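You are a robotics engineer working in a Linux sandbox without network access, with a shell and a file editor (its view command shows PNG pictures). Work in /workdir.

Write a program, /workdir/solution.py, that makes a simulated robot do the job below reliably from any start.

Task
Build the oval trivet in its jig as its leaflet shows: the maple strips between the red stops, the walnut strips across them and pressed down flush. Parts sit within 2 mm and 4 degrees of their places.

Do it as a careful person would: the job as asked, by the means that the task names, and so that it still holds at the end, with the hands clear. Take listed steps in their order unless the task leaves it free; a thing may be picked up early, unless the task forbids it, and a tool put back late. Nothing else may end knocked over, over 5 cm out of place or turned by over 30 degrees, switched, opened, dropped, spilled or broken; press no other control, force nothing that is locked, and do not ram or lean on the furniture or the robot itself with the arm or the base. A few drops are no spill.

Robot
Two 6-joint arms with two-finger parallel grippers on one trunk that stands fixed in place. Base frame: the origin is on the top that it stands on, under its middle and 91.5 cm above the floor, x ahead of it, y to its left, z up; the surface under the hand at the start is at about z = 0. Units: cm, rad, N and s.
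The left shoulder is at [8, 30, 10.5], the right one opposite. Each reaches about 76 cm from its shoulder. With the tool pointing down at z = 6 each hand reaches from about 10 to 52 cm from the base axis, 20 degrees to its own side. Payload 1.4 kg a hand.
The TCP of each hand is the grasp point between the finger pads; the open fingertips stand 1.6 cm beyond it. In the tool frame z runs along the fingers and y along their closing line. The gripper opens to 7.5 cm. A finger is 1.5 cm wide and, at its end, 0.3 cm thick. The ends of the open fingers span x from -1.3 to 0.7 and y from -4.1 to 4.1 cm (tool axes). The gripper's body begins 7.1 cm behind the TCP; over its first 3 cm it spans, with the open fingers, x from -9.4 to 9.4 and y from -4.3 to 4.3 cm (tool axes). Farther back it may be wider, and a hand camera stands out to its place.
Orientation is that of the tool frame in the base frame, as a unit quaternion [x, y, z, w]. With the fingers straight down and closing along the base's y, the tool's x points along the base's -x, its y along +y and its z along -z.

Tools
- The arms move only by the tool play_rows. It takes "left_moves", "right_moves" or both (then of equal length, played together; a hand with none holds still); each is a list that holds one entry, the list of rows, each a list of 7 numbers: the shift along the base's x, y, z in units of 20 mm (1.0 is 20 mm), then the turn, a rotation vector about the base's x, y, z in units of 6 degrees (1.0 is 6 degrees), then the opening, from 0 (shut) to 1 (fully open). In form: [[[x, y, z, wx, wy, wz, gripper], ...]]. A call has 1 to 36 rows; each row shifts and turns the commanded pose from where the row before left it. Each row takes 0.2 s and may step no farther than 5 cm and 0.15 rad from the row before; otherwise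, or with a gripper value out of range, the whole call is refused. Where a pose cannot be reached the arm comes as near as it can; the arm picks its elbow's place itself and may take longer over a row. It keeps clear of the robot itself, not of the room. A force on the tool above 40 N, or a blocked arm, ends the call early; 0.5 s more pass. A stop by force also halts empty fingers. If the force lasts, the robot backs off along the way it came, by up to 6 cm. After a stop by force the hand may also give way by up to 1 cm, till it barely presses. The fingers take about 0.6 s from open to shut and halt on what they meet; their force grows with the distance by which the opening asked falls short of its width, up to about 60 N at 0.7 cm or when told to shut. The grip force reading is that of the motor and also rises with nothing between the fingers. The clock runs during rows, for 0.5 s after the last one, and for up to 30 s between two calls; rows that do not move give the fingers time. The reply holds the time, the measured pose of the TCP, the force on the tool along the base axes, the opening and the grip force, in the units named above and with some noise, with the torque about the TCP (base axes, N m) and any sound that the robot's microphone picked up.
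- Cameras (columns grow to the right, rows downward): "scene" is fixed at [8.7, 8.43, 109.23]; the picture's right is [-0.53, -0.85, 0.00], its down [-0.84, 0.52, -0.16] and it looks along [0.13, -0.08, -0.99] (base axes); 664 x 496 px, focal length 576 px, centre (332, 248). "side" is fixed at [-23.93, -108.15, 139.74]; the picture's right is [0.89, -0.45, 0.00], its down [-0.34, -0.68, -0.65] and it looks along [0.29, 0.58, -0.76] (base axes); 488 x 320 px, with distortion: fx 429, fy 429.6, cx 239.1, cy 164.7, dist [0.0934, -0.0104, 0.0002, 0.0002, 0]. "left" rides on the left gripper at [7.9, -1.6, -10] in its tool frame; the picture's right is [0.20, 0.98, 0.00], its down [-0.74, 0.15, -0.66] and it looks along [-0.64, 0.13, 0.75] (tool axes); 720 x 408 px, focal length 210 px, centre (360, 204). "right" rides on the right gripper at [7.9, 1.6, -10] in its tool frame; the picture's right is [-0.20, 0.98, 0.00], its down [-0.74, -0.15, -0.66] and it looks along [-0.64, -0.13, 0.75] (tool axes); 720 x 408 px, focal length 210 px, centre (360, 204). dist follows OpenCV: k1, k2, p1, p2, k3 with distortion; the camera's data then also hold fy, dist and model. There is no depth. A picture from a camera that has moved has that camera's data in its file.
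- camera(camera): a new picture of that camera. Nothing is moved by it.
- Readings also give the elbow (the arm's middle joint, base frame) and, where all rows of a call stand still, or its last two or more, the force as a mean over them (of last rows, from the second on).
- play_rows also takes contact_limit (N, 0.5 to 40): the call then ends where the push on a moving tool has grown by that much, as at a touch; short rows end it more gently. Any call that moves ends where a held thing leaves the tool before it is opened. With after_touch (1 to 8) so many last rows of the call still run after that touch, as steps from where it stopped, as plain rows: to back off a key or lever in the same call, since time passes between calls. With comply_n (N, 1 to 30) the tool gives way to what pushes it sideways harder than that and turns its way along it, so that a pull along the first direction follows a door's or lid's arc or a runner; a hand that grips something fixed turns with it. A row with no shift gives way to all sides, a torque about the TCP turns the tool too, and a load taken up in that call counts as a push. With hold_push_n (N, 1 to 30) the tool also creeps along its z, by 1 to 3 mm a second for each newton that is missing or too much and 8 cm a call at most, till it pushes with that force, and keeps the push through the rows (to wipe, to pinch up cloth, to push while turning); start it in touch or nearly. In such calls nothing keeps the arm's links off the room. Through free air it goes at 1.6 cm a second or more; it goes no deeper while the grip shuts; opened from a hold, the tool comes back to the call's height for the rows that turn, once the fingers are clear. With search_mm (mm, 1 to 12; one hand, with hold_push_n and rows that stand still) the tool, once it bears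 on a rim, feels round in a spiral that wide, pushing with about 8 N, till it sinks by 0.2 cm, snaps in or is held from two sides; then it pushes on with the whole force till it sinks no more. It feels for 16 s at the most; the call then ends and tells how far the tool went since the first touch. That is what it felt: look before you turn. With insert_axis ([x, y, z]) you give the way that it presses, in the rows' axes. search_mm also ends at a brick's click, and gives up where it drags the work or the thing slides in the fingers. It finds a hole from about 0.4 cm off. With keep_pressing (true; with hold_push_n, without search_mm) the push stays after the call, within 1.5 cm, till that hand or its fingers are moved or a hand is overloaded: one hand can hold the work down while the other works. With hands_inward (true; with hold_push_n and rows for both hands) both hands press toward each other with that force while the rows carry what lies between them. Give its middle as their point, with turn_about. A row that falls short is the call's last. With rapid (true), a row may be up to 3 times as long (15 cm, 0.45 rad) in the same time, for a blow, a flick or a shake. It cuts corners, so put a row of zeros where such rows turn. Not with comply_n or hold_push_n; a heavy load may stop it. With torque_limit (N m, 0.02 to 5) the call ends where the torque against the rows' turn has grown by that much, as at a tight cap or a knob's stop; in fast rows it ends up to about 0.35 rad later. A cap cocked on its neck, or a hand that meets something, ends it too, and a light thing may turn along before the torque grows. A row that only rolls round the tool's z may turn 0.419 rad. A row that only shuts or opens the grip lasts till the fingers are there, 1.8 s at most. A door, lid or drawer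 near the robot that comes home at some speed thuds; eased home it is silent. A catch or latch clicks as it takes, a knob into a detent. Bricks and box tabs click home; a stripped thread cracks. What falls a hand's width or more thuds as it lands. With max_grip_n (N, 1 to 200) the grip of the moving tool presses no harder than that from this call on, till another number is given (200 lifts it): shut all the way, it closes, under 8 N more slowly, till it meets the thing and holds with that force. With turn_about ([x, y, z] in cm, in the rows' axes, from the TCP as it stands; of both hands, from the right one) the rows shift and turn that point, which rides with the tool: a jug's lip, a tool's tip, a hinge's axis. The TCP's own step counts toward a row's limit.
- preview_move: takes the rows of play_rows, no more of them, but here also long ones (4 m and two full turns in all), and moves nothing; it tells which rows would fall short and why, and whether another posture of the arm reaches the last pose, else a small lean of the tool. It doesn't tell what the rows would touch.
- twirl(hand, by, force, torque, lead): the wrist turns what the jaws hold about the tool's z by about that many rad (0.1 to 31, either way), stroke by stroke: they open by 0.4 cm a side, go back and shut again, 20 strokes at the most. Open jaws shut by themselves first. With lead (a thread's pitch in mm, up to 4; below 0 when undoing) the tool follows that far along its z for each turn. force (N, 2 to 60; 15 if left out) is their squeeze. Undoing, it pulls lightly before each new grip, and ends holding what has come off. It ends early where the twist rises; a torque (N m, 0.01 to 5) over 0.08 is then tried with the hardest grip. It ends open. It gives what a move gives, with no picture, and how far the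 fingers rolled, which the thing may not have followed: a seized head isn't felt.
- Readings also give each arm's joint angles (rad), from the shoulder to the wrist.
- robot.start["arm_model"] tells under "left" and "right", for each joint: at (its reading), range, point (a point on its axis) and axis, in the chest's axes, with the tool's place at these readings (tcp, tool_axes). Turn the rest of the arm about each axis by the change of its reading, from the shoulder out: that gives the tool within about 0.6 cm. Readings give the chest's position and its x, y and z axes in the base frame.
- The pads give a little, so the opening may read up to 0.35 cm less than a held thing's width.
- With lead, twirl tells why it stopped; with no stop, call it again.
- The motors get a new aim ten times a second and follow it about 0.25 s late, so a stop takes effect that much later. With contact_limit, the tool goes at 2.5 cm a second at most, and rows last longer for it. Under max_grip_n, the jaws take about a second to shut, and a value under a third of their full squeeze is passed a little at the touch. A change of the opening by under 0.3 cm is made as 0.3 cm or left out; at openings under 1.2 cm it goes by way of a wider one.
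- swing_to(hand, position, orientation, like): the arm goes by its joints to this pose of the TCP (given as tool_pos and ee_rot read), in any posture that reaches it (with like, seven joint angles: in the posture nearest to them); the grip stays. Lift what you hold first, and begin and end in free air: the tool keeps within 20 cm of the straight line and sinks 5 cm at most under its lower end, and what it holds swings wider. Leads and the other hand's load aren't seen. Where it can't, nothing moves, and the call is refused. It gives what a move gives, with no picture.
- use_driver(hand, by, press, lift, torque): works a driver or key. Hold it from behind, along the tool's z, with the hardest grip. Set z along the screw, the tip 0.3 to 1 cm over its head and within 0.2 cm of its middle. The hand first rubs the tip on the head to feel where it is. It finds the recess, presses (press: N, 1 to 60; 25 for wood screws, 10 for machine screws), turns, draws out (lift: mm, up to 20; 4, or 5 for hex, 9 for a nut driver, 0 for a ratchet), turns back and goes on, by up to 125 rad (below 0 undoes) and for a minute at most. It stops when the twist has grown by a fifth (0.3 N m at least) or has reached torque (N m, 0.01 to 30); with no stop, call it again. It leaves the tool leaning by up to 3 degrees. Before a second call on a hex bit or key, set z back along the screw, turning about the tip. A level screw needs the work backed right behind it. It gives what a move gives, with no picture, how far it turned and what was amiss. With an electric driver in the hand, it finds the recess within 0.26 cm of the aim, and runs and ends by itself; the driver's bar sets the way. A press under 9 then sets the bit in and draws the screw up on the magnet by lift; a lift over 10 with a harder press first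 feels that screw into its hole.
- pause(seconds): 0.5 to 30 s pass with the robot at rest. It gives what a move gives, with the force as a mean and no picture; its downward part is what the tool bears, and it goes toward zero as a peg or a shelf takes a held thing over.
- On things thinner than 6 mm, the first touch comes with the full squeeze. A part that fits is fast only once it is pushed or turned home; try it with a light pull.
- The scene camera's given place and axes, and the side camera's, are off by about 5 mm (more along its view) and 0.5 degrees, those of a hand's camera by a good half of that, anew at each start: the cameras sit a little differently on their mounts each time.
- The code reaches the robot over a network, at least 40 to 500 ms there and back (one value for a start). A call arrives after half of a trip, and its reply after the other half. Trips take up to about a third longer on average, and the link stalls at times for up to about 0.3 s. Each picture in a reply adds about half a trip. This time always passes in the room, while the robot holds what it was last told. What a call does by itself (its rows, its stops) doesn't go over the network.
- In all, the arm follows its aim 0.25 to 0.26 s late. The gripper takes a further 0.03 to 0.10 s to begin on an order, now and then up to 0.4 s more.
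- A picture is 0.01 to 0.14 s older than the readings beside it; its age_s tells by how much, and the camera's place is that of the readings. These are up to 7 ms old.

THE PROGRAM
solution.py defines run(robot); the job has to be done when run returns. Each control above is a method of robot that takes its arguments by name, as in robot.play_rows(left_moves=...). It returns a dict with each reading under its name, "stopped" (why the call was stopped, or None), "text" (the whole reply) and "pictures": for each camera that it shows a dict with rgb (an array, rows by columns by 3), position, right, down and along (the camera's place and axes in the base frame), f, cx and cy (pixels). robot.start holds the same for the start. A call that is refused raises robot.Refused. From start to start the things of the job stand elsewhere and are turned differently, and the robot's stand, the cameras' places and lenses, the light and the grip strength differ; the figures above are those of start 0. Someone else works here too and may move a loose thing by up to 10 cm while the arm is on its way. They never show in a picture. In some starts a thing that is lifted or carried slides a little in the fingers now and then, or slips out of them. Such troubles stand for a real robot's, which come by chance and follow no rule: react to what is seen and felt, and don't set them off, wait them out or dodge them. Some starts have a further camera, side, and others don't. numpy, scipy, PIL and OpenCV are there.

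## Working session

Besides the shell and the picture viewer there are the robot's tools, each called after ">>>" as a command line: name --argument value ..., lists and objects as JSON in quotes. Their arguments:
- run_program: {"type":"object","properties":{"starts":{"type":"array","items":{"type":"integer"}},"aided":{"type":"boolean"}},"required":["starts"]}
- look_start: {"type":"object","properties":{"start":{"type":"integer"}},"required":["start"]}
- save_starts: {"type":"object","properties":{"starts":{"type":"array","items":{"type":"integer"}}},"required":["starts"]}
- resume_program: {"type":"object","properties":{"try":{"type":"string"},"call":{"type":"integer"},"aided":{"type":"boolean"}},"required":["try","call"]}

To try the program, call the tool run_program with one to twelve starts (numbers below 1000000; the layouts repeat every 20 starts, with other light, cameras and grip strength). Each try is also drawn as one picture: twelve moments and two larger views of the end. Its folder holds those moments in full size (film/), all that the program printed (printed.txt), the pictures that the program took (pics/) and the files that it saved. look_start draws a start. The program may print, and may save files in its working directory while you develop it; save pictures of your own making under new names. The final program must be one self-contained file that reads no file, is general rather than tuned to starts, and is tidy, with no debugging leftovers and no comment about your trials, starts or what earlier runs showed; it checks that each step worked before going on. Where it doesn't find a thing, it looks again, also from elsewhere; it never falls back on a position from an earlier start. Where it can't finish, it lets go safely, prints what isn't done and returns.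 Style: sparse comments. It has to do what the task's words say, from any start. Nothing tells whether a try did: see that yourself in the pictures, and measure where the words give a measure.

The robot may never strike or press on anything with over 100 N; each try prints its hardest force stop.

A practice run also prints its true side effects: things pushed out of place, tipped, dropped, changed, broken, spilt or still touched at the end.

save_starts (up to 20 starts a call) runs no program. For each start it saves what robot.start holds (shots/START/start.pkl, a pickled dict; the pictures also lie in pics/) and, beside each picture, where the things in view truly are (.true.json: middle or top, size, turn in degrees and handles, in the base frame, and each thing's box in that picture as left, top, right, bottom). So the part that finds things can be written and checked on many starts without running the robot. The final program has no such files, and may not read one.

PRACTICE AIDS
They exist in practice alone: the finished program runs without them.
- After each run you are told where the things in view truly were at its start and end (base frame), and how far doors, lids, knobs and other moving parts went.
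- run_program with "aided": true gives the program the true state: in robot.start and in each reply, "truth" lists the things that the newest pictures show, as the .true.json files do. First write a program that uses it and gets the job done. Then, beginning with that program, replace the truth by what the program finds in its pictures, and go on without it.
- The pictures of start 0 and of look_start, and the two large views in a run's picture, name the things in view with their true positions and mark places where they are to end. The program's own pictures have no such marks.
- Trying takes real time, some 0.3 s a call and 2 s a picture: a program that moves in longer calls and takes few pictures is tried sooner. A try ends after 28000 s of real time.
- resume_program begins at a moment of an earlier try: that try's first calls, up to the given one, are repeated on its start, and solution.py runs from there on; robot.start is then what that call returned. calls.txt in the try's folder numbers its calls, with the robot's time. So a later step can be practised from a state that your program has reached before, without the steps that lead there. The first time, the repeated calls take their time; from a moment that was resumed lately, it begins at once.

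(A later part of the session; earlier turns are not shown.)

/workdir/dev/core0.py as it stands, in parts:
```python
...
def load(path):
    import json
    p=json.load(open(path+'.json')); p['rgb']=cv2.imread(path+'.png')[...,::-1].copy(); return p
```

View /workdir/view/r.png

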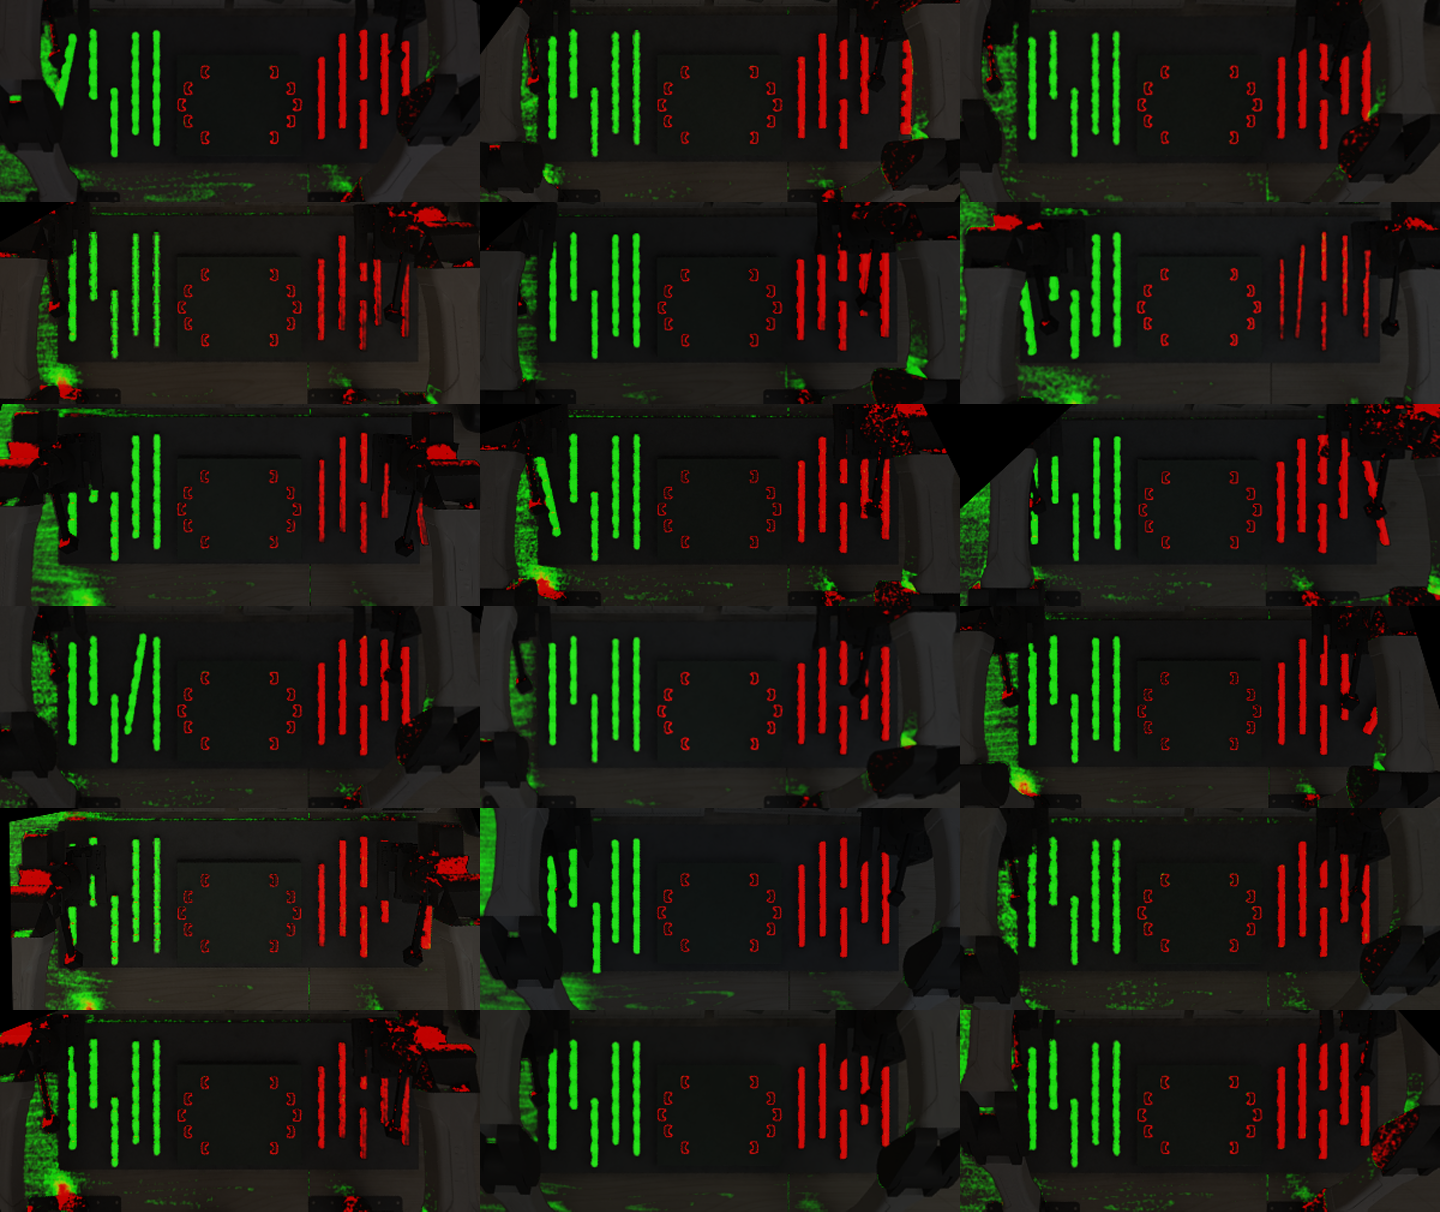

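```bash
cd /workdir; ls; ls src dev view runs; cat src/1_model.py
```

```text
dev
pics
runs
shots
solution.py
src
start0
view
dev:
col.py
core0.py
fing.py
fing2.py
geo.py
geo2.py
t_scene.py

runs:
002_start11
003_start0
004_start1
005_start2

src:
1_model.py
2_vision.py

view:
dev.py
mont.py
r.png
r2.png
rect.py
scenes0.png
scenes12.png
scenes16.png
scenes4.png
scenes8.png
truths.txt
"""Builds the oval lattice trivet in its jig.

The scene camera finds the jig and the strips. The hand cameras then fit models of the jig, the
strips and the fingers to their pictures, and every grasp and insertion is steered by these fits.
Lengths are in cm, poses are 4 x 4 matrices.
"""
import itertools

import cv2
import numpy as np
from scipy.spatial.transform import Rotation

DEG = np.pi / 180
OTHER, GREY, GREEN, RED, MAPLE, WALNUT, FINGER = range(7)

PITCH, WIDE, HIGH = 3.4, 1.2, 1.8
BOARD_TOP, JIG_TOP, STOP_TOP = 1.2, 2.68, 3.2
LATTICE_TOP = JIG_TOP + HIGH
MAPLE_ROWS = {-2: 14.2, -1: 21.2, 0: 23.8, 1: 21.2, 2: 14.2}
NOTCHES = {14.2: 4, 21.2: 6, 23.8: 6, 10.6: 3, 17.2: 5, 20.0: 5}
# The leaflet's steps: wood, length and offset from the jig's middle in pitches.
STEPS = [(MAPLE, 23.8, 0), (MAPLE, 21.2, 1), (MAPLE, 21.2, -1), (MAPLE, 14.2, 2), (MAPLE, 14.2, -2),
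         (WALNUT, 20.0, 0.5), (WALNUT, 20.0, -0.5), (WALNUT, 17.2, 1.5), (WALNUT, 17.2, -1.5),
         (WALNUT, 10.6, 2.5), (WALNUT, 10.6, -2.5)]
OPEN = 7.5
TIP = np.array([-0.1, 0, 1.5])


# ---------------------------------------------------------------- poses

def pose(p=(0, 0, 0), turn=(0, 0, 0)):
    T = np.eye(4)
    T[:3, :3] = Rotation.from_rotvec(turn).as_matrix()
    T[:3, 3] = p
    return T


def frame(p, R):
    return pose(p, Rotation.from_matrix(R).as_rotvec())


def inv(T):
    return np.linalg.inv(T)


def apply(T, P):
    return np.asarray(P) @ T[:3, :3].T + T[:3, 3]


def difference(A, B):
    """The shift and the turn, in outer axes, that take B to A."""
    return np.r_[A[:3, 3] - B[:3, 3], Rotation.from_matrix(A[:3, :3] @ B[:3, :3].T).as_rotvec()]


def moved(T, step):
    out = pose(turn=step[3:]) @ T
    out[:3, 3] = T[:3, 3] + step[:3]
    return out


def raised(T, by):
    return pose((0, 0, by)) @ T


def heading(T):
    return np.arctan2(T[1, 0], T[0, 0])


def tool_pose(tip, yaw=0.0, pitch=0.0):
    """The fingertips at `tip`, the camera facing `yaw` and the fingers leaning forward by `pitch`."""
    return pose(tip, (0, 0, yaw)) @ pose(turn=(0, np.pi - pitch, 0)) @ pose(-TIP)


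# ---------------------------------------------------------------- shapes

class Shape:
    """A solid given by its faces (corners counter-clockwise from outside) and their materials."""

    def __init__(self, faces):
        corners = [np.array(c, float) for c, _ in faces]
        self.material = np.array([m for _, m in faces])
        normal = np.array([np.cross(c, np.roll(c, -1, 0)).sum(0) for c in corners])
        self.normal = normal / np.linalg.norm(normal, axis=1, keepdims=True)
        self.start = np.vstack(corners)
        self.end = np.vstack([np.roll(c, -1, 0) for c in corners])
        self.face = np.repeat(np.arange(len(faces)), [len(c) for c in corners])
        self.cuts = np.r_[0, np.cumsum([len(c) for c in corners])]


def stack(levels, material):
    """Faces through rectangles (x0, x1, y0, y1, z) of rising z."""
    rings = []
    for x0, x1, y0, y1, z in levels:
        (x0, x1), (y0, y1) = sorted((x0, x1)), sorted((y0, y1))
        rings.append([(x0, y0, z), (x1, y0, z), (x1, y1, z), (x0, y1, z)])
    sides = [[lo[k - 1], lo[k], hi[k], hi[k - 1]] for lo, hi in zip(rings, rings[1:]) for k in range(4)]
    return [(corners, material) for corners in [rings[-1]] + sides]


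def stop_blocks():
    for (row, length), side in itertools.product(MAPLE_ROWS.items(), (1, -1)):
        x, y = row * PITCH, length / 2 + 0.05
        yield x - 1.15, x + 1.15, side * y, side * (y + 0.71)
        yield x - 1.15, x - 0.63, side * y, side * (y - 0.8)
        yield x + 0.63, x + 1.15, side * y, side * (y - 0.8)


BOARD, PLATE = (-12, 19, -38, 38), (-10.5, 10.5, -13, 13)


def kit_shape():
    faces = stack([(*BOARD, 0), (*BOARD, BOARD_TOP)], GREY)
    faces += stack([(*PLATE, BOARD_TOP), (*PLATE, JIG_TOP)], GREEN)
    for block in stop_blocks():
        faces += stack([(*block, JIG_TOP), (*block, 3.04)], RED)
    return Shape(faces)


def strip_shape(wood, length):
    """Along x and upright as in the trivet: maple is notched above, walnut below."""
    h, w, n, bevel = HIGH / 2, WIDE / 2, 0.625, 0.06
    outline = [(-length / 2, -h), (length / 2, -h), (length / 2, h)]
    for x in ((NOTCHES[length] - 1) / 2 - np.arange(NOTCHES[length])) * PITCH:
        outline += [(x + n + bevel, h), (x + n, 0), (x - n, 0), (x - n - bevel, h)]
    outline.append((-length / 2, h))
    if wood == WALNUT:
        outline = [(x, -z) for x, z in outline[::-1]]
    faces = [[(x, -w, z) for x, z in outline], [(x, w, z) for x, z in outline[::-1]]]
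    for (x0, z0), (x1, z1) in zip(outline, outline[1:] + outline[:1]):
        faces.append([(x0, -w, z0), (x0, w, z0), (x1, w, z1), (x1, -w, z1)])
    return Shape([(corners, wood) for corners in faces])


def finger_shape(width):
    levels = [(-8.3, 0.61, 0.42, 3.16, -7.0), (-3.0, 0.5, 0.13, 0.8, -1.09), (-0.7, 0.52, 0.0, 0.34, 1.46)]
    faces = []
    for side in (1, -1):
        faces += stack([(x0, x1, side * (width / 2 + y0), side * (width / 2 + y1), z)
                        for x0, x1, y0, y1, z in levels], FINGER)
    return Shape(faces)


class Body:
    """A shape with a pose in the world, or in the camera's frame if it rides with the camera."""

    def __init__(self, shape, T, slack=None, rides=False):
        self.shape, self.T, self.slack, self.rides = shape, T, slack, rides
        self.match = self.tint = 0.0
        self.samples = 0


def slack(x, y, z, roll, pitch, yaw):
    """How far a pose may be off, in its own axes: cm and degrees."""
    return np.array([x, y, z, roll * DEG, pitch * DEG, yaw * DEG])


class Strip:
    def __init__(self, wood, length, T):
        self.wood, self.length, self.T = wood, length, T
        self.shape = strip_shape(wood, length)

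    @property
    def roll(self):
        """Quarter turns about its length from upright."""
        return int(np.round(np.arctan2(self.T[2, 1], self.T[2, 2]) / (np.pi / 2))) % 4

    @property
    def section(self):
        """Width and height as it lies."""
        return (HIGH, WIDE) if self.roll % 2 else (WIDE, HIGH)

    @property
    def level(self):
        """Its pose with z through whichever face is uppermost."""
        return self.T @ pose(turn=(-self.roll * np.pi / 2, 0, 0))

    def ends(self, T=None):
        return apply(self.T if T is None else T, [(-self.length / 2, 0, 0), (self.length / 2, 0, 0)])
```

```bash
cd /workdir; cat src/2_vision.py; cat dev/t_scene.py
```

```text
# ---------------------------------------------------------------- vision

OPPONENT = np.array([[0.2, 0.3, 0.1], [1, -1, 0], [0.4, 0.4, -0.8]], np.float32)


def ramp(x, low, high):
    return np.clip((x - low) / (high - low), 0, 1)


def in_front(P):
    """The part of a polygon that lies at least 1 cm before the camera."""
    out = []
    for a, b in zip(P, np.roll(P, -1, 0)):
        if a[2] >= 1:
            out.append(a)
        if (a[2] >= 1) != (b[2] >= 1):
            out.append(a + (b - a) * (1 - a[2]) / (b[2] - a[2]))
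    return np.array(out)


def sample(image, uv, border=cv2.BORDER_CONSTANT):
    return cv2.remap(image, uv.astype(np.float32), None, cv2.INTER_LINEAR, borderMode=border)


class View:
    """One picture with the pose T of its camera."""

    def __init__(self, picture, rows=None):
        self.rgb = np.asarray(picture["rgb"])[:rows].astype(np.float32)
        self.height, self.width = self.rgb.shape[:2]
        self.f = float(picture["f"])
        self.centre = np.array([picture["cx"], picture["cy"]]) - 0.5
        self.T = frame(picture["position"], np.array([picture[k] for k in ("right", "down", "along")]).T)
        self.image = cv2.GaussianBlur(self.rgb @ OPPONENT.T, (0, 0), 0.7)
        self.log = np.log(cv2.GaussianBlur(self.rgb, (0, 0), 0.8) + 2)
        self.maps = None

    def pixels(self, P):
        return self.f * P[..., :2] / np.maximum(P[..., 2:], 0.1) + self.centre

    def project(self, P):
        return self.pixels(apply(inv(self.T), P))

    def local(self, body):
        return body.T if body.rides else inv(self.T) @ body.T

    def classify(self, grey):
        """How much each pixel looks like each material, given the kit board's grey."""
        r, g, b = np.moveaxis(self.log - grey, 2, 0)
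        red, yellow = r - g, g - b
        self.maps = {
            GREEN: ramp(-red, 0.04, 0.1) * ramp(yellow, 0, 0.06),
            RED: ramp(red, 0.4, 0.6) * ramp(r, -0.9, -0.6),
            MAPLE: ramp(yellow, 0.13, 0.19) * ramp(red, -0.01, 0.04) * ramp(-red, -0.24, -0.18) * ramp(g, -0.6, -0.3),
            WALNUT: ramp(red, 0.13, 0.2) * ramp(-g, -0.25, -0.05) * (1 - ramp(red, 0.45, 0.6) * ramp(r, -0.9, -0.6))}

    def board_grey(self, bodies):
        """The median colour of the kit board, or None where too little of it shows."""
        label, _, material, _ = self.render(bodies)
        board = material[label] == GREY
        return np.median(self.log[board], 0) if board.sum() > 2000 else None

    def render(self, bodies):
        """Face numbers and inverse depths of all pixels, each face's material, each body's first face."""
        label = np.zeros((self.height, self.width), np.int32)
        near = np.zeros(label.shape, np.float32)
        U = ((np.arange(self.width) - self.centre[0]) / self.f).astype(np.float32)
        V = ((np.arange(self.height) - self.centre[1]) / self.f).astype(np.float32)[:, None]
        first = [1]
        for body in bodies:
            shape, T = body.shape, self.local(body)
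            corners, normal = apply(T, shape.start), shape.normal @ T[:3, :3].T
            plane = (normal * corners[shape.cuts[:-1]]).sum(1)
            for k in np.flatnonzero(plane < -1e-3):
                P = corners[shape.cuts[k]:shape.cuts[k + 1]]
                P = in_front(P) if P[:, 2].min() < 1 else P
                if len(P) < 3:
                    continue
                uv = self.pixels(P)
                x0, y0 = np.maximum(uv.min(0), 0).astype(int)
                x1, y1 = np.minimum(uv.max(0) + 2, (self.width, self.height)).astype(int)
                if x1 <= x0 or y1 <= y0:
                    continue
                inside = np.zeros((y1 - y0, x1 - x0), np.uint8)
                cv2.fillPoly(inside, [np.round((uv - (x0, y0)) * 16).astype(np.int32)], 1, shift=4)
                a, b, c = (normal[k] / plane[k]).astype(np.float32)
                z = np.minimum(a * U[x0:x1] + b * V[y0:y1] + c, np.float32(1 / P[:, 2].min()))
                hit = (inside > 0) & (z > near[y0:y1, x0:x1])
                near[y0:y1, x0:x1][hit] = z[hit]
                label[y0:y1, x0:x1][hit] = first[-1] + k
            first.append(first[-1] + len(shape.normal))
        return label, near, np.concatenate([[OTHER]] + [b.shape.material for b in bodies]), first

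    def face_colours(self, bodies, label, material):
        """The mean colour of all faces that share a material and a direction."""
        normal = np.vstack([np.zeros((1, 3))] + [b.shape.normal @ self.local(b)[:3, :3].T for b in bodies])
        alike = np.unique(np.c_[material, np.round(normal * 4)], axis=0, return_inverse=True)[1].ravel()
        faces, pixels = label[::2, ::2].ravel(), self.image[::2, ::2].reshape(-1, 3)
        sums = np.stack([np.bincount(faces, pixels[:, c], len(material)) for c in range(3)], 1)
        counts = np.bincount(faces, minlength=len(material))
        colour = 0
        for group, weight in ((material, 1e-3), (alike, 3)):
            same = (group[:, None] == group).astype(float)
            colour = (same @ sums + weight * colour) / (same @ counts + weight)[:, None]
        return colour

    def outline(self, body, first, label, near):
        """Points on a body's visible edges, with the edges' normals and the faces on both sides."""
        shape, T = body.shape, self.local(body)
        A, B = apply(T, shape.start), apply(T, shape.end)
        facing = ((shape.normal @ T[:3, :3].T)[shape.face] * A).sum(1) < 0
        edge = np.flatnonzero(facing & (np.maximum(A[:, 2], B[:, 2]) > 2))
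        span = np.linalg.norm(A[edge] - B[edge], axis=1) * self.f / np.maximum((A + B)[edge, 2] / 2, 10)
        count = np.ceil(span / 4).astype(int)
        t = (np.arange(count.sum()) - np.repeat(np.cumsum(count) - count, count) + 0.5) / np.repeat(count, count)
        edge = np.repeat(edge, count)
        along = B[edge] - A[edge]
        P = A[edge] + t[:, None] * along
        uv = self.pixels(P)
        tangent = (self.pixels(P + 1e-3 * along) - uv) * 1e3
        span = np.linalg.norm(tangent, axis=1) + 1e-9
        normal = np.c_[-tangent[:, 1], tangent[:, 0]] / span[:, None]
        ok = (P[:, 2] > 2) & (uv > 4).all(1) & (uv < (self.width - 5, self.height - 5)).all(1)
        ok &= span * np.minimum(t, 1 - t) > 1.5
        edge, P, uv, normal = edge[ok], P[ok], uv[ok], normal[ok]
        inner, outer = (tuple(np.round(uv + d * normal).astype(int).T[::-1]) for d in (-1.6, 1.8))
        ok = (label[inner] == first + shape.face[edge]) & (label[outer] != label[inner])
        ok &= near[outer] * P[:, 2] < 1.02
        return P[ok], normal[ok], label[inner][ok], label[outer][ok]

    def edge_shifts(self, P, normal, step, reach):
        """How far along its normal the expected colour step lies from each point, and how clearly."""
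        size = np.linalg.norm(step, axis=1) + 1e-6
        offsets = np.arange(-reach - 2, reach + 3)
        line = self.pixels(P)[:, None] + offsets[:, None] * normal[:, None]
        tangent = (normal[:, ::-1] * (1, -1))[:, None]
        profile = sum(sample(self.image, line + a * tangent, cv2.BORDER_REPLICATE) for a in (-1, 0, 1)) / 3
        slope = profile[:, 2:] - profile[:, :-2]
        like = np.einsum("nkc,nc->nk", slope, step / size[:, None])
        unlike = np.sqrt(np.maximum((slope ** 2).sum(2) - like ** 2, 0))
        peak = (like[:, 1:-1] >= like[:, :-2]) & (like[:, 1:-1] > like[:, 2:])
        score = np.minimum(like - 0.7 * unlike, 0.7 * size[:, None])[:, 1:-1] * peak
        score *= np.exp(-0.5 * (offsets[2:-2] / (reach + 0.5)) ** 2)
        best, row = score.argmax(1), np.arange(len(P))
        a, b, c = like[row, best], like[row, best + 1], like[row, best + 2]
        shift = offsets[best + 2] + np.clip(0.5 * (a - c) / np.minimum(a - 2 * b + c, -1e-6), -0.5, 0.5)
        found = (score[row, best] > np.maximum(1.2, 0.12 * size)) & (size > 2)
        return shift, found * np.clip(b / 10, 0, 1)

    def fit(self, bodies, camera_slack=None, reaches=(6, 4, 2, 2)):
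        """Moves the camera and the bodies that have slack till the models' edges lie on the picture's."""
        free = [i for i, b in enumerate(bodies) if b.slack is not None]
        slacks = [np.full(6, 1e-6) if camera_slack is None else camera_slack] + [bodies[i].slack for i in free]
        stiffness, total = 1.5 / np.concatenate(slacks) ** 2, np.zeros(6 * len(slacks))
        for reach in reaches:
            label, near, material, first = self.render(bodies)
            colour = self.face_colours(bodies, label, material)
            found = [self.outline(b, first[i], label, near) for i, b in enumerate(bodies)]
            owner = np.repeat(np.arange(len(bodies)), [len(f[0]) for f in found])
            if not len(owner):
                return
            P, normal, inner, outer = (np.concatenate(x) for x in zip(*found))
            shift, weight = self.edge_shifts(P, normal, colour[outer] - colour[inner], reach)
            weight *= (material[inner] != RED) | (material[outer] != RED)
            pull = self.f * np.c_[normal / P[:, 2:], -(normal * P[:, :2]).sum(1) / P[:, 2] ** 2]
            J = np.zeros((len(P), len(total)))
            J[:, :6] = -np.c_[pull, np.cross(P, pull)] * np.array([not b.rides for b in bodies])[owner, None]
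            for k, i in enumerate(free, 1):
                T, own = self.local(bodies[i]), owner == i
                g = pull[own] @ T[:3, :3]
                J[own, 6 * k:6 * k + 6] = np.c_[g, np.cross(apply(inv(T), P[own]), g)]
            step = np.zeros(len(total))
            for scale in np.array([2, 1, 1, 0.6, 0.6]) * max(reach / 2, 1):
                JW = J.T * (weight / (1 + ((shift - J @ step) / scale) ** 2) ** 2)
                step = np.linalg.solve(JW @ J + np.diag(stiffness), JW @ shift - stiffness * total)
            total += step
            self.T = self.T @ pose(step[:3], step[3:6])
            for k, i in enumerate(free, 1):
                bodies[i].T = bodies[i].T @ pose(step[6 * k:6 * k + 3], step[6 * k + 3:6 * k + 6])
        good = (weight > 0) * np.exp(-0.5 * ((shift - J @ step) / 0.9) ** 2)
        counted = (material[inner] != RED) | (material[outer] != RED)
        for i, body in enumerate(bodies):
            own = (owner == i) & counted
            body.samples = own.sum()
            body.match = good[own].sum() / max(body.samples, 1)
            if self.maps and body.shape.material[0] in self.maps:
                shown = (label >= first[i]) & (label < first[i + 1])
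                body.tint = self.maps[body.shape.material[0]][shown].sum() / max(shown.sum(), 1)

    def slide(self, bodies, body, material, span, turn):
        """The flat shift and turn (in degrees) of a body that best lays it on pixels of its material."""
        label, near, materials, first = self.render(bodies)
        i = bodies.index(body)
        own = (label >= first[i]) & (label < first[i + 1]) & (materials[label] == material)
        if own.sum() < 30:
            return np.eye(4)
        grown = cv2.dilate(near * own, np.ones((9, 9), np.uint8))
        rim = (grown > 0) & ~own & (materials[label] != material) & (materials[label] != FINGER)
        points, weights = [], []
        for mask, depth, sign in ((own, near, 1), (rim, grown, -0.7)):
            v, u = (x[::max(mask.sum() // 300, 1)] for x in np.nonzero(mask))
            points.append(np.c_[(np.c_[u, v] - self.centre) / self.f, np.ones(len(u))] / depth[v, u, None])
            weights.append(np.full(len(u), sign / max(len(u), 1)))
        points, weights = apply(self.T, np.vstack(points)), np.concatenate(weights)
        middle = points[weights > 0].mean(0)
        grid = np.linspace(-span, span, 2 * int(span / 0.15) + 1)
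        shifts = np.array([(x, y, 0) for x in grid for y in grid])
        likeness, best = cv2.GaussianBlur(self.maps[material], (0, 0), 1), (-9, None)
        for angle in np.arange(-turn, turn + 0.1, 1.5):
            spin = pose(middle, (0, 0, angle * DEG)) @ pose(-middle)
            score = sample(likeness, self.project(apply(spin, points) + shifts[:, None])) @ weights
            score -= 0.03 * (shifts ** 2).sum(1) / span ** 2 + 0.01 * (angle / (turn + 1)) ** 2
            if score.max() > best[0]:
                best = score.max(), pose(shifts[score.argmax()]) @ spin
        return best[1]


CELL = 0.25


def plan_points(T, box, z):
    """World points of a grid over the box (x0, x1, y0, y1) of frame T, rows along x."""
    X, Y = np.meshgrid(np.arange(box[0], box[1], CELL), np.arange(box[2], box[3], CELL), indexing="ij")
    return apply(T, np.stack([X, Y, np.full_like(X, z)], -1))


def find_jig(view):
    """The jig's pose, from the pattern of red stops on green."""
    view.classify(np.median(view.log.reshape(-1, 3), 0) * 0 + np.median(view.log))
    points = plan_points(np.eye(4), (0, 65, -45, 45), 3)
    uv = view.project(points)
    redness = sample(view.log[..., 0] - view.log[..., 1], uv)
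    plan = ramp(redness - cv2.medianBlur((redness * 100 + 100).clip(0, 255).astype(np.uint8), 21) / 100 + 1, 0.25, 0.6)
    X, Y = np.meshgrid(*[np.arange(-64, 65) * CELL] * 2, indexing="ij")
    best = (-9, None)
    for yaw in np.arange(-60, 61, 2) * DEG:
        x, y = X * np.cos(yaw) + Y * np.sin(yaw), Y * np.cos(yaw) - X * np.sin(yaw)
        pattern = np.zeros(X.shape, np.float32)
        for x0, x1, y0, y1 in stop_blocks():
            pattern[(x > x0) & (x < x1) & (y > min(y0, y1)) & (y < max(y0, y1))] = 1
        pattern = cv2.GaussianBlur(pattern, (0, 0), 1)
        score = cv2.matchTemplate(plan.astype(np.float32), pattern - pattern.mean(), cv2.TM_CCORR) / (pattern ** 2).sum()
        if score.max() > best[0]:
            i, j = np.unravel_index(score.argmax(), score.shape)
            best = score.max(), pose((*points[i + 64, j + 64, :2], 0), (0, 0, yaw))
    return best[1] if best[0] > 0.3 else None


def find_bars(plan, unknown, points, lengths):
    """Lays bars of the given lengths on a top view of one wood, best first: (length, middle, yaw)."""
    rows, columns = plan.shape
    size = int(np.hypot(rows, columns))
    turned = []
    for angle in np.arange(-90, 90, 1.5):
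        M = cv2.getRotationMatrix2D((columns / 2, rows / 2), -angle, 1)
        corners = np.array([(0, 0, 1), (columns, 0, 1), (0, rows, 1), (columns, rows, 1)]) @ M.T
        M[:, 2] -= corners.min(0)
        turned.append((M, tuple(np.minimum(np.ptp(corners, axis=0), size).astype(int))))
    plan, unknown, lengths, bars = plan.copy(), unknown.copy(), list(lengths), []
    while lengths:
        gain = (plan - 0.45) * (1 - unknown)
        peaks = []
        for M, shape in turned:
            band = cv2.blur(cv2.warpAffine(gain, M, shape, borderValue=-0.45), (5, 1))
            flank = np.minimum(np.roll(band, 7, 1), np.roll(band, -7, 1))
            ridge = band - 0.7 * np.maximum(flank, 0)
            for length in set(lengths):
                n = 2 * int(length / CELL / 2) + 1
                inside = cv2.boxFilter(ridge, -1, (1, n), normalize=False)
                beyond = cv2.boxFilter(np.maximum(ridge, 0), -1, (1, 7), normalize=False)
                score = inside - np.roll(beyond, n // 2 + 5, 0) - np.roll(beyond, -n // 2 - 4, 0)
                _, top, _, at = cv2.minMaxLoc(score)
                peaks.append((top, length, at, M))
        top, length, at, M = max(peaks, key=lambda p: p[0])
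        if top < 0.1 * length / CELL:
            break
        half = length / CELL / 2
        ends = np.array([(at[0], at[1] + s * half, 1) for s in (-1, 1)]) @ cv2.invertAffineTransform(M).T
        cv2.line(unknown, *(tuple(np.round(e).astype(int).tolist()) for e in ends), 1, 7)
        world = points[0, 0] + ends[:, 1:] * (points[1, 0] - points[0, 0]) + ends[:, :1] * (points[0, 1] - points[0, 0])
        bars.append((length, world.mean(0), np.arctan2(*(world[1] - world[0])[1::-1])))
        lengths.remove(length)
    return bars


import sys,pickle,json,time; sys.path.insert(0,'.')
exec(open('src/1_model.py').read()+open('src/2_vision.py').read())
from view.mont import mont
KIT=kit_shape(); ims=[]
for s in map(int,sys.argv[1:]):
    d=pickle.load(open(f'shots/{s}/start.pkl','rb')); T=json.load(open(f'shots/{s}/pics/000_scene.true.json'))['things']
    jt=np.array([x for x in T if 'jig' in x['name']][0]['centre'])
    t=time.time(); v=View(d['pictures']['scene']); J=find_jig(v); t1=time.time()-t
    kit=Body(KIT,J); v.fit([kit],slack(.7,.7,1,.5,.5,.5),(4,3,2,2)); v.classify(v.board_grey([kit]))
    P=plan_points(J,(-20,22,-50,50),2.7); uv=v.project(P); out=[]; plans=[]
    t=time.time()
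    for wood in (MAPLE,WALNUT):
        plan=sample(v.maps[wood],uv); plans.append(plan)
        for L,m,yaw in find_bars(plan,np.zeros_like(plan),P,[l for w,l,_ in STEPS if w==wood]):
            rel=apply(inv(J),m)[:2]; c=min([x for x in T if 'strip' in x['name']],key=lambda x:np.linalg.norm(np.array(x['centre'][:2])-jt[:2]-rel))
            e=np.linalg.norm(np.array(c['centre'][:2])-jt[:2]-rel)
            out.append(f"{L}:{e:.1f}{'' if c['size'][0]==L else '!'}")
    print(s,(J[:2,3]-jt[:2]).round(2),round(heading(J)/DEG),round(kit.match,2),*out,round(t1,1),round(time.time()-t,1))
    ims.append((np.dstack([0*plans[0],plans[0],plans[1]])*255).astype('u1')[::-1,::-1]//4*3+sample(v.rgb,uv)[::-1,::-1,::-1].astype('u1')//4)
mont(ims,'view/r.png',3,1.2,1)
```

View /workdir/start0/pics/000_scene.png

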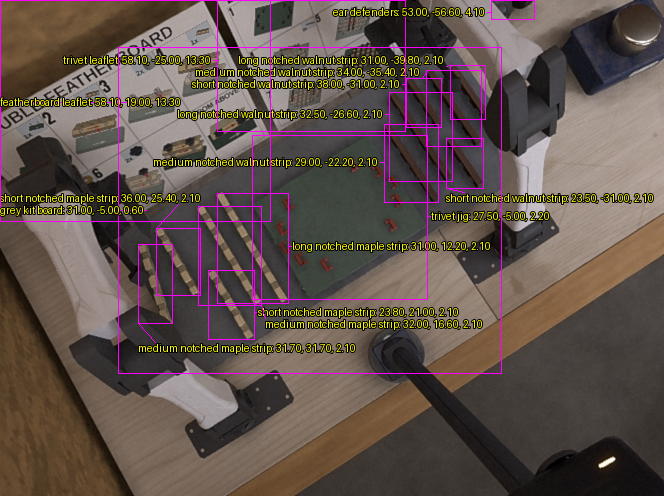

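```bash
cd /workdir; cat solution.py; ls runs/004_start1 runs/004_start1/pics | head -80; cat view/mont.py; cat runs/004_start1/calls.txt | head -30
```

```text
import numpy as np, time, os, pickle
from scipy.spatial.transform import Rotation as Rot

def run(robot):
    log=[]
    def mv(h, d, w=(0,0,0), g=1.0, n=None, **kw):
        d=np.array(d,float); w=np.array(w,float)
        n = n or int(max(1,np.ceil(np.linalg.norm(d)/2.5),np.ceil(np.linalg.norm(w)/6)))
        rows=[[*(d/n/2),*(w/n/6),g]]*n
        r=robot.play_rows(**{h+'_moves':[[list(map(float,x)) for x in rows]]},**kw)
        R=Rot.from_quat(r[h+'_ee_rot'])*Rot.from_quat([0,1,0,0]).inv()
        log.append(f"{h[0]} {d} {w} {r[h+'_tool_pos']} {np.degrees(R.as_rotvec()).round(1)} {r[h+'_ft_force']} {r[h+'_grip_width']} {r['stopped']} {'reach' in r['text']}")
        return r
    cam=lambda c='right': robot.camera(camera=c)
    mv('right',(-8,-22,-2),(0,5,0)); 
    for g in (1,.7,.4,.16,0):
        mv('right',(0,0,0),g=g,n=4); cam()
    mv('left',(-8,-8,0))
    for g in (1,.7,.4,.16,0):
        mv('left',(0,0,0),g=g,n=4); cam('left')
    mv('left',(0,-8,-3),(0,0,-90),g=.16)
    mv('left',(-2,-6,0),g=.16); cam('left')
    for d in ((.1,0,0),(0,.1,0),(0,0,.1)):
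        for s in (1,-1):
            for k in range(6): mv('left',np.array(d)*s,g=.16)
            cam('left')
    mv('right',(0,40,0),(0,-5,0),g=.16)
    mv('left',(0,2,0),(-30,0,0),g=1); cam('left')
    mv('right',(0,0,0),(0,0,90),g=.16); cam('left'); cam('right')
    mv('right',(0,0,0),g=1,n=4); cam('left')
    mv('right',(0,0,0),(0,0,-90),g=1); cam('left')
    open('log.txt','w').write('\n'.join(log))
runs/004_start1:
calls.txt
film
film.png
log.pkl
pics
printed.txt
solution.py

runs/004_start1/pics:
000_left.json
000_left.png
000_right.json
000_right.png
000_scene.json
000_scene.png
000_side.json
000_side.png
004_right.json
004_right.png
006_right.json
006_right.png
009_right.json
009_right.png
013_right.json
013_right.png
015_right.json
015_right.png
017_right.json
017_right.png
025_right.json
025_right.png
035_right.json
035_right.png
043_right.json
043_right.png
054_right.json
054_right.png
062_right.json
062_right.png
072_right.json
072_right.png
080_right.json
080_right.png
090_right.json
090_right.png
093_right.json
093_right.png
095_right.json
095_right.png
098_right.json
098_right.png
102_left.json
102_left.png
104_left.json
104_left.png
107_left.json
107_left.png
109_left.json
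109_left.png
110_scene.json
110_scene.png
112_left.json
112_left.png
114_right.json
114_right.png
import sys,cv2,numpy as np,glob
def mont(files,out,cols=2,scale=1.0,gamma=0.8):
    ims=[]
    for f in files:
        im=cv2.imread(f) if isinstance(f,str) else f
        im=np.clip((im/255.)**gamma*255,0,255).astype(np.uint8)
        if scale!=1: im=cv2.resize(im,None,fx=scale,fy=scale,interpolation=cv2.INTER_CUBIC if scale>1 else cv2.INTER_AREA)
        if isinstance(f,str): cv2.putText(im,f.split('/')[-1][:-4],(4,14),0,0.5,(0,255,255),1)
        ims.append(im)
    h=max(i.shape[0] for i in ims); w=max(i.shape[1] for i in ims)
    ims=[np.pad(i,((0,h-i.shape[0]),(0,w-i.shape[1]),(0,0))) for i in ims]
    while len(ims)%cols: ims.append(np.zeros_like(ims[0]))
    cv2.imwrite(out,np.vstack([np.hstack(ims[k:k+cols]) for k in range(0,len(ims),cols)]))
if __name__=='__main__':
    d=sys.argv[1]
    fs=[glob.glob(f'{d}/pics/{int(n):03d}_*.png')[0] for n in sys.argv[2:]]
    mont(fs,'/workdir/view/r.png')
1 0.1 s preview_move
2 1.2 s play_rows
3 2.8 s play_rows
4 3.0 s camera
5 4.5 s play_rows
6 4.6 s camera
7 6.2 s play_rows
8 6.3 s camera
9 8.1 s play_rows
10 11.5 s play_rows
11 11.7 s camera
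12 13.0 s play_rows
13 13.1 s camera
14 14.3 s play_rows
15 14.4 s camera
16 15.4 s play_rows
17 16.2 s play_rows
18 17.1 s play_rows
19 17.9 s play_rows
20 18.8 s play_rows
21 19.7 s play_rows
22 19.8 s camera
23 20.8 s play_rows
24 21.6 s play_rows
25 22.5 s play_rows
26 23.3 s play_rows
27 24.2 s play_rows
28 25.0 s play_rows
29 25.9 s play_rows
30 26.8 s play_rows
```

```bash
cd /workdir; python3 -c "
import pickle,json
d=pickle.load(open('shots/1/start.pkl','rb'))
for k,v in d.items():
    if k=='pictures':
        for c,p in v.items(): print(c,{a:(b if a!='rgb' else b.shape) for a,b in p.items()})
    else: print(k,v if k!='text' else v[:300])
"; cat shots/1/pics/000_scene.true.json | head -c 1500
```

```text
stopped None
text t: 0.0
left_tool_pos: [39.83, 29.72, 13.21]
left_ee_rot: [-0.002, 1.0, -0.002, 0.002]
left_ft_force: [0.1, 0.2, 0.1]
left_ft_torque: [0.0, 0.01, 0.0]
left_grip_width: 7.5
left_grasp_force: 0.1
left_joint angles: [0.005, 0.433, 0.0, 1.267, 1.438, 1.567, 0.009]
left_elbow: [19.08, 29.9, 34.51]
right_t
t 0.0
left_tool_pos [39.83, 29.72, 13.21]
left_ee_rot [-0.002, 1.0, -0.002, 0.002]
left_ft_force [0.1, 0.2, 0.1]
left_ft_torque [0.0, 0.01, 0.0]
left_grip_width 7.5
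left_grasp_force 0.1
left_joint angles [0.005, 0.433, 0.0, 1.267, 1.438, 1.567, 0.009]
left_elbow [19.08, 29.9, 34.51]
right_tool_pos [39.87, -29.74, 13.1]
right_ee_rot [0.002, 1.0, 0.003, 0.002]
right_ft_force [-1.0, 1.2, -0.2]
right_ft_torque [-0.01, -0.03, -0.01]
right_grip_width 7.5
right_grasp_force 0.1
right_joint angles [0.005, 0.433, 0.0, 1.271, 1.433, 1.566, 0.009]
right_elbow [19.1, -29.91, 34.51]
chest position [-0.01, 0.0, 10.48]
chest axes [[1.0, 0.0, 0.0], [0.0, 1.0, 0.0], [0.0, 0.0, 1.0]]
scene {'position': array([ 28.56,   9.26, 107.45]), 'right': array([-0.803,  0.596,  0.   ]), 'down': array([ 0.5922,  0.7978, -0.113 ]), 'along': array([-0.0674, -0.0908, -0.9936]), 'f': 539.5, 'cx': 332.0, 'cy': 248.0, 'age_s': 0.095, 'rgb': (496, 664, 3)}
right {'position': array([ 31.99, -28.07,  23.06]), 'right': array([0.2064, 0.9785, 0.006 ]), 'down': array([ 0.7346, -0.159 ,  0.6596]), 'along': array([ 0.6464, -0.1318, -0.7515]), 'f': 209.6, 'cx': 360.0, 'cy': 204.0, 'age_s': 0.042, 'rgb': (408, 720, 3)}
left {'position': array([31.95, 28.11, 23.1 ]), 'right': array([-0.2062,  0.9785, -0.0049]), 'down': array([0.7356, 0.1584, 0.6587]), 'along': array([ 0.6453,  0.1322, -0.7525]), 'f': 209.6, 'cx': 360.0, 'cy': 204.0, 'age_s': 0.043, 'rgb': (408, 720, 3)}
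side {'position': array([-38.12, -72.71,  32.4 ]), 'right': array([ 0.6974, -0.7167,  0.    ]), 'down': array([-0.1523, -0.1482, -0.9772]), 'along': array([ 0.7003,  0.6815, -0.2125]), 'f': 420.0, 'cx': 239.1, 'cy': 164.7, 'fy': 420.6, 'dist': array([ 0.0934, -0.0104,  0.0002,  0.0002,  0.    ]), 'model': 'radial', 'age_s': 0.079, 'rgb': (320, 488, 3)}
arm_model {'left': {'at': [0.00489, 0.43354, 0.0, 1.26693, 1.43815, 1.56661, 0.0082], 'range': [[-2.58309, 3.01942], [-1.53589, 2.05949], [0.0, 0.0], [0.03491, 3.05433], [-1.53589, 1.53589], [0.03491, 3.10669], [-2.05949, 2.05949]], 'point': [[6.0, 30.0, -4.09], [8.0, 29.99, 0.0], [8.0, 29.99, 0.0], [19.09, 29.93, 23.96], [44.16, 29.81, 26.74], [48.13, 29.8, 19.35], [44.19, 29.8, 15.81]], 'axis': [[0.0, 0.0, -1.0], [0.0048, 1.0, 0.0], [0.0, 0.0, 0.0], [0.0048, 1.0, 0.0], [0.0048, 1.0, 0.0], [1.0, -0.0048, 0.003], [-0.003, 0.0042, 1.0]], 'slides': [False, False, False, False, False, False, False], 'tcp': [39.83, 29.73, 2.7], 'tool_axes': [[-1.0, -0.0034, -0.003], [-0.0033, 1.0, -0.0042], [0.003, -0.0042, -1.0]]}, 'right': {'at': [0.00436, 0.43319, 0.0, 1.2713, 1.43239, 1.56591, 0.00785], 'range': [[-2.58309, 3.01942], [-1.53589, 2.05949], [0.0, 0.0], [0.03491, 3.05433], [-1.53589, 1.53589], [0.03491, 3.10669], [-2.05949, 2.05949]], 'point': [[6.0, -30.0, -4.09], [8.0, -29.99, 0.0], [8.0, -29.99, 0.0], [19.08, -29.94, 23.96], [44.16, -29.83, 26.64], [48.15, -29.81, 19.26], [44.21, -29.81, 15.71]], 'axis': [[0.0, 0.0, 1.0], [-0.0044, 1.0, 0.0], [0.0, 0.0, 0.0], [-0.0044, 1.0, 0.0], [-0.0044, 1.0, 0.0], [-1.0, -0.0044, -0.0046], [0.0046, 0.0049, -1.0]], 'slides': [False, False, False, False, False, False, False], 'tcp': [39.87, -29.73, 2.59], 'tool_axes': [[-1.0, 0.0035, -0.0045], [0.0035, 1.0, 0.0049], [0.0046, 0.0049, -1.0]]}}
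{"time_s": 0.0, "things": [{"name": "short notched maple strip", "centre": [23.8, 21.0, 2.1], "size": [14.2, 1.2, 1.8], "yaw": 0.0, "tilt": 0, "foot_top_z": [1.2, 3.0], "box": [356, 320, 419, 370]}, {"name": "medium notched maple strip", "centre": [31.0, 29.8, 2.1], "size": [21.2, 1.2, 1.8], "yaw": 0.0, "tilt": 0, "foot_top_z": [1.2, 3.0], "box": [339, 368, 432, 443]}, {"name": "long notched maple strip", "centre": [31.0, 12.2, 2.1], "size": [23.8, 1.2, 1.8], "yaw": 0.0, "tilt": 0, "foot_top_z": [1.2, 3.0], "box": [278, 290, 381, 371]}, {"name": "medium notched maple strip", "centre": [32.0, 16.6, 2.1], "size": [21.2, 1.2, 1.8], "yaw": 0.0, "tilt": 0, "foot_top_z": [1.2, 3.0], "box": [293, 316, 385, 389]}, {"name": "short notched maple strip", "centre": [36.0, 25.4, 2.1], "size": [14.2, 1.2, 1.8], "yaw": 0.0, "tilt": 0, "foot_top_z": [1.2, 3.0], "box": [318, 377, 382, 429]}, {"name": "short notched walnut strip", "centre": [23.5, -31.0, 2.1], "size": [10.6, 1.2, 1.8], "yaw": 0.0, "tilt": 0, "foot_top_z": [1.2, 3.0], "box": [207, 114, 254, 151]}, {"name": "medium notched walnut strip", "centre": [29.0, -22.2, 2.1], "size": [17.2, 1.2, 1.8], "yaw": 0.0, "tilt": 0, "foot_top_z": [1.2, 3.0], "box": [196, 155, 271, 212]}, {"name": "long notched walnut strip", "centre": [31.1, -45.0, 0.6], "size": [20.0, 1.2, 1.8], "yaw": 178.0, "tilt": 90, "foot_top_z": [0.0, 1.2], "box": [120, 73, 205, 135]}, {"name": "long notched walnut strip", "centre": [32.5, -26.6, 2.1], "size": [20.0, 1.2, 
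```

```bash
cd /workdir; python3 view/mont.py runs/004_start1 6 15 17 104 109 114
```

```text
(no output)
```

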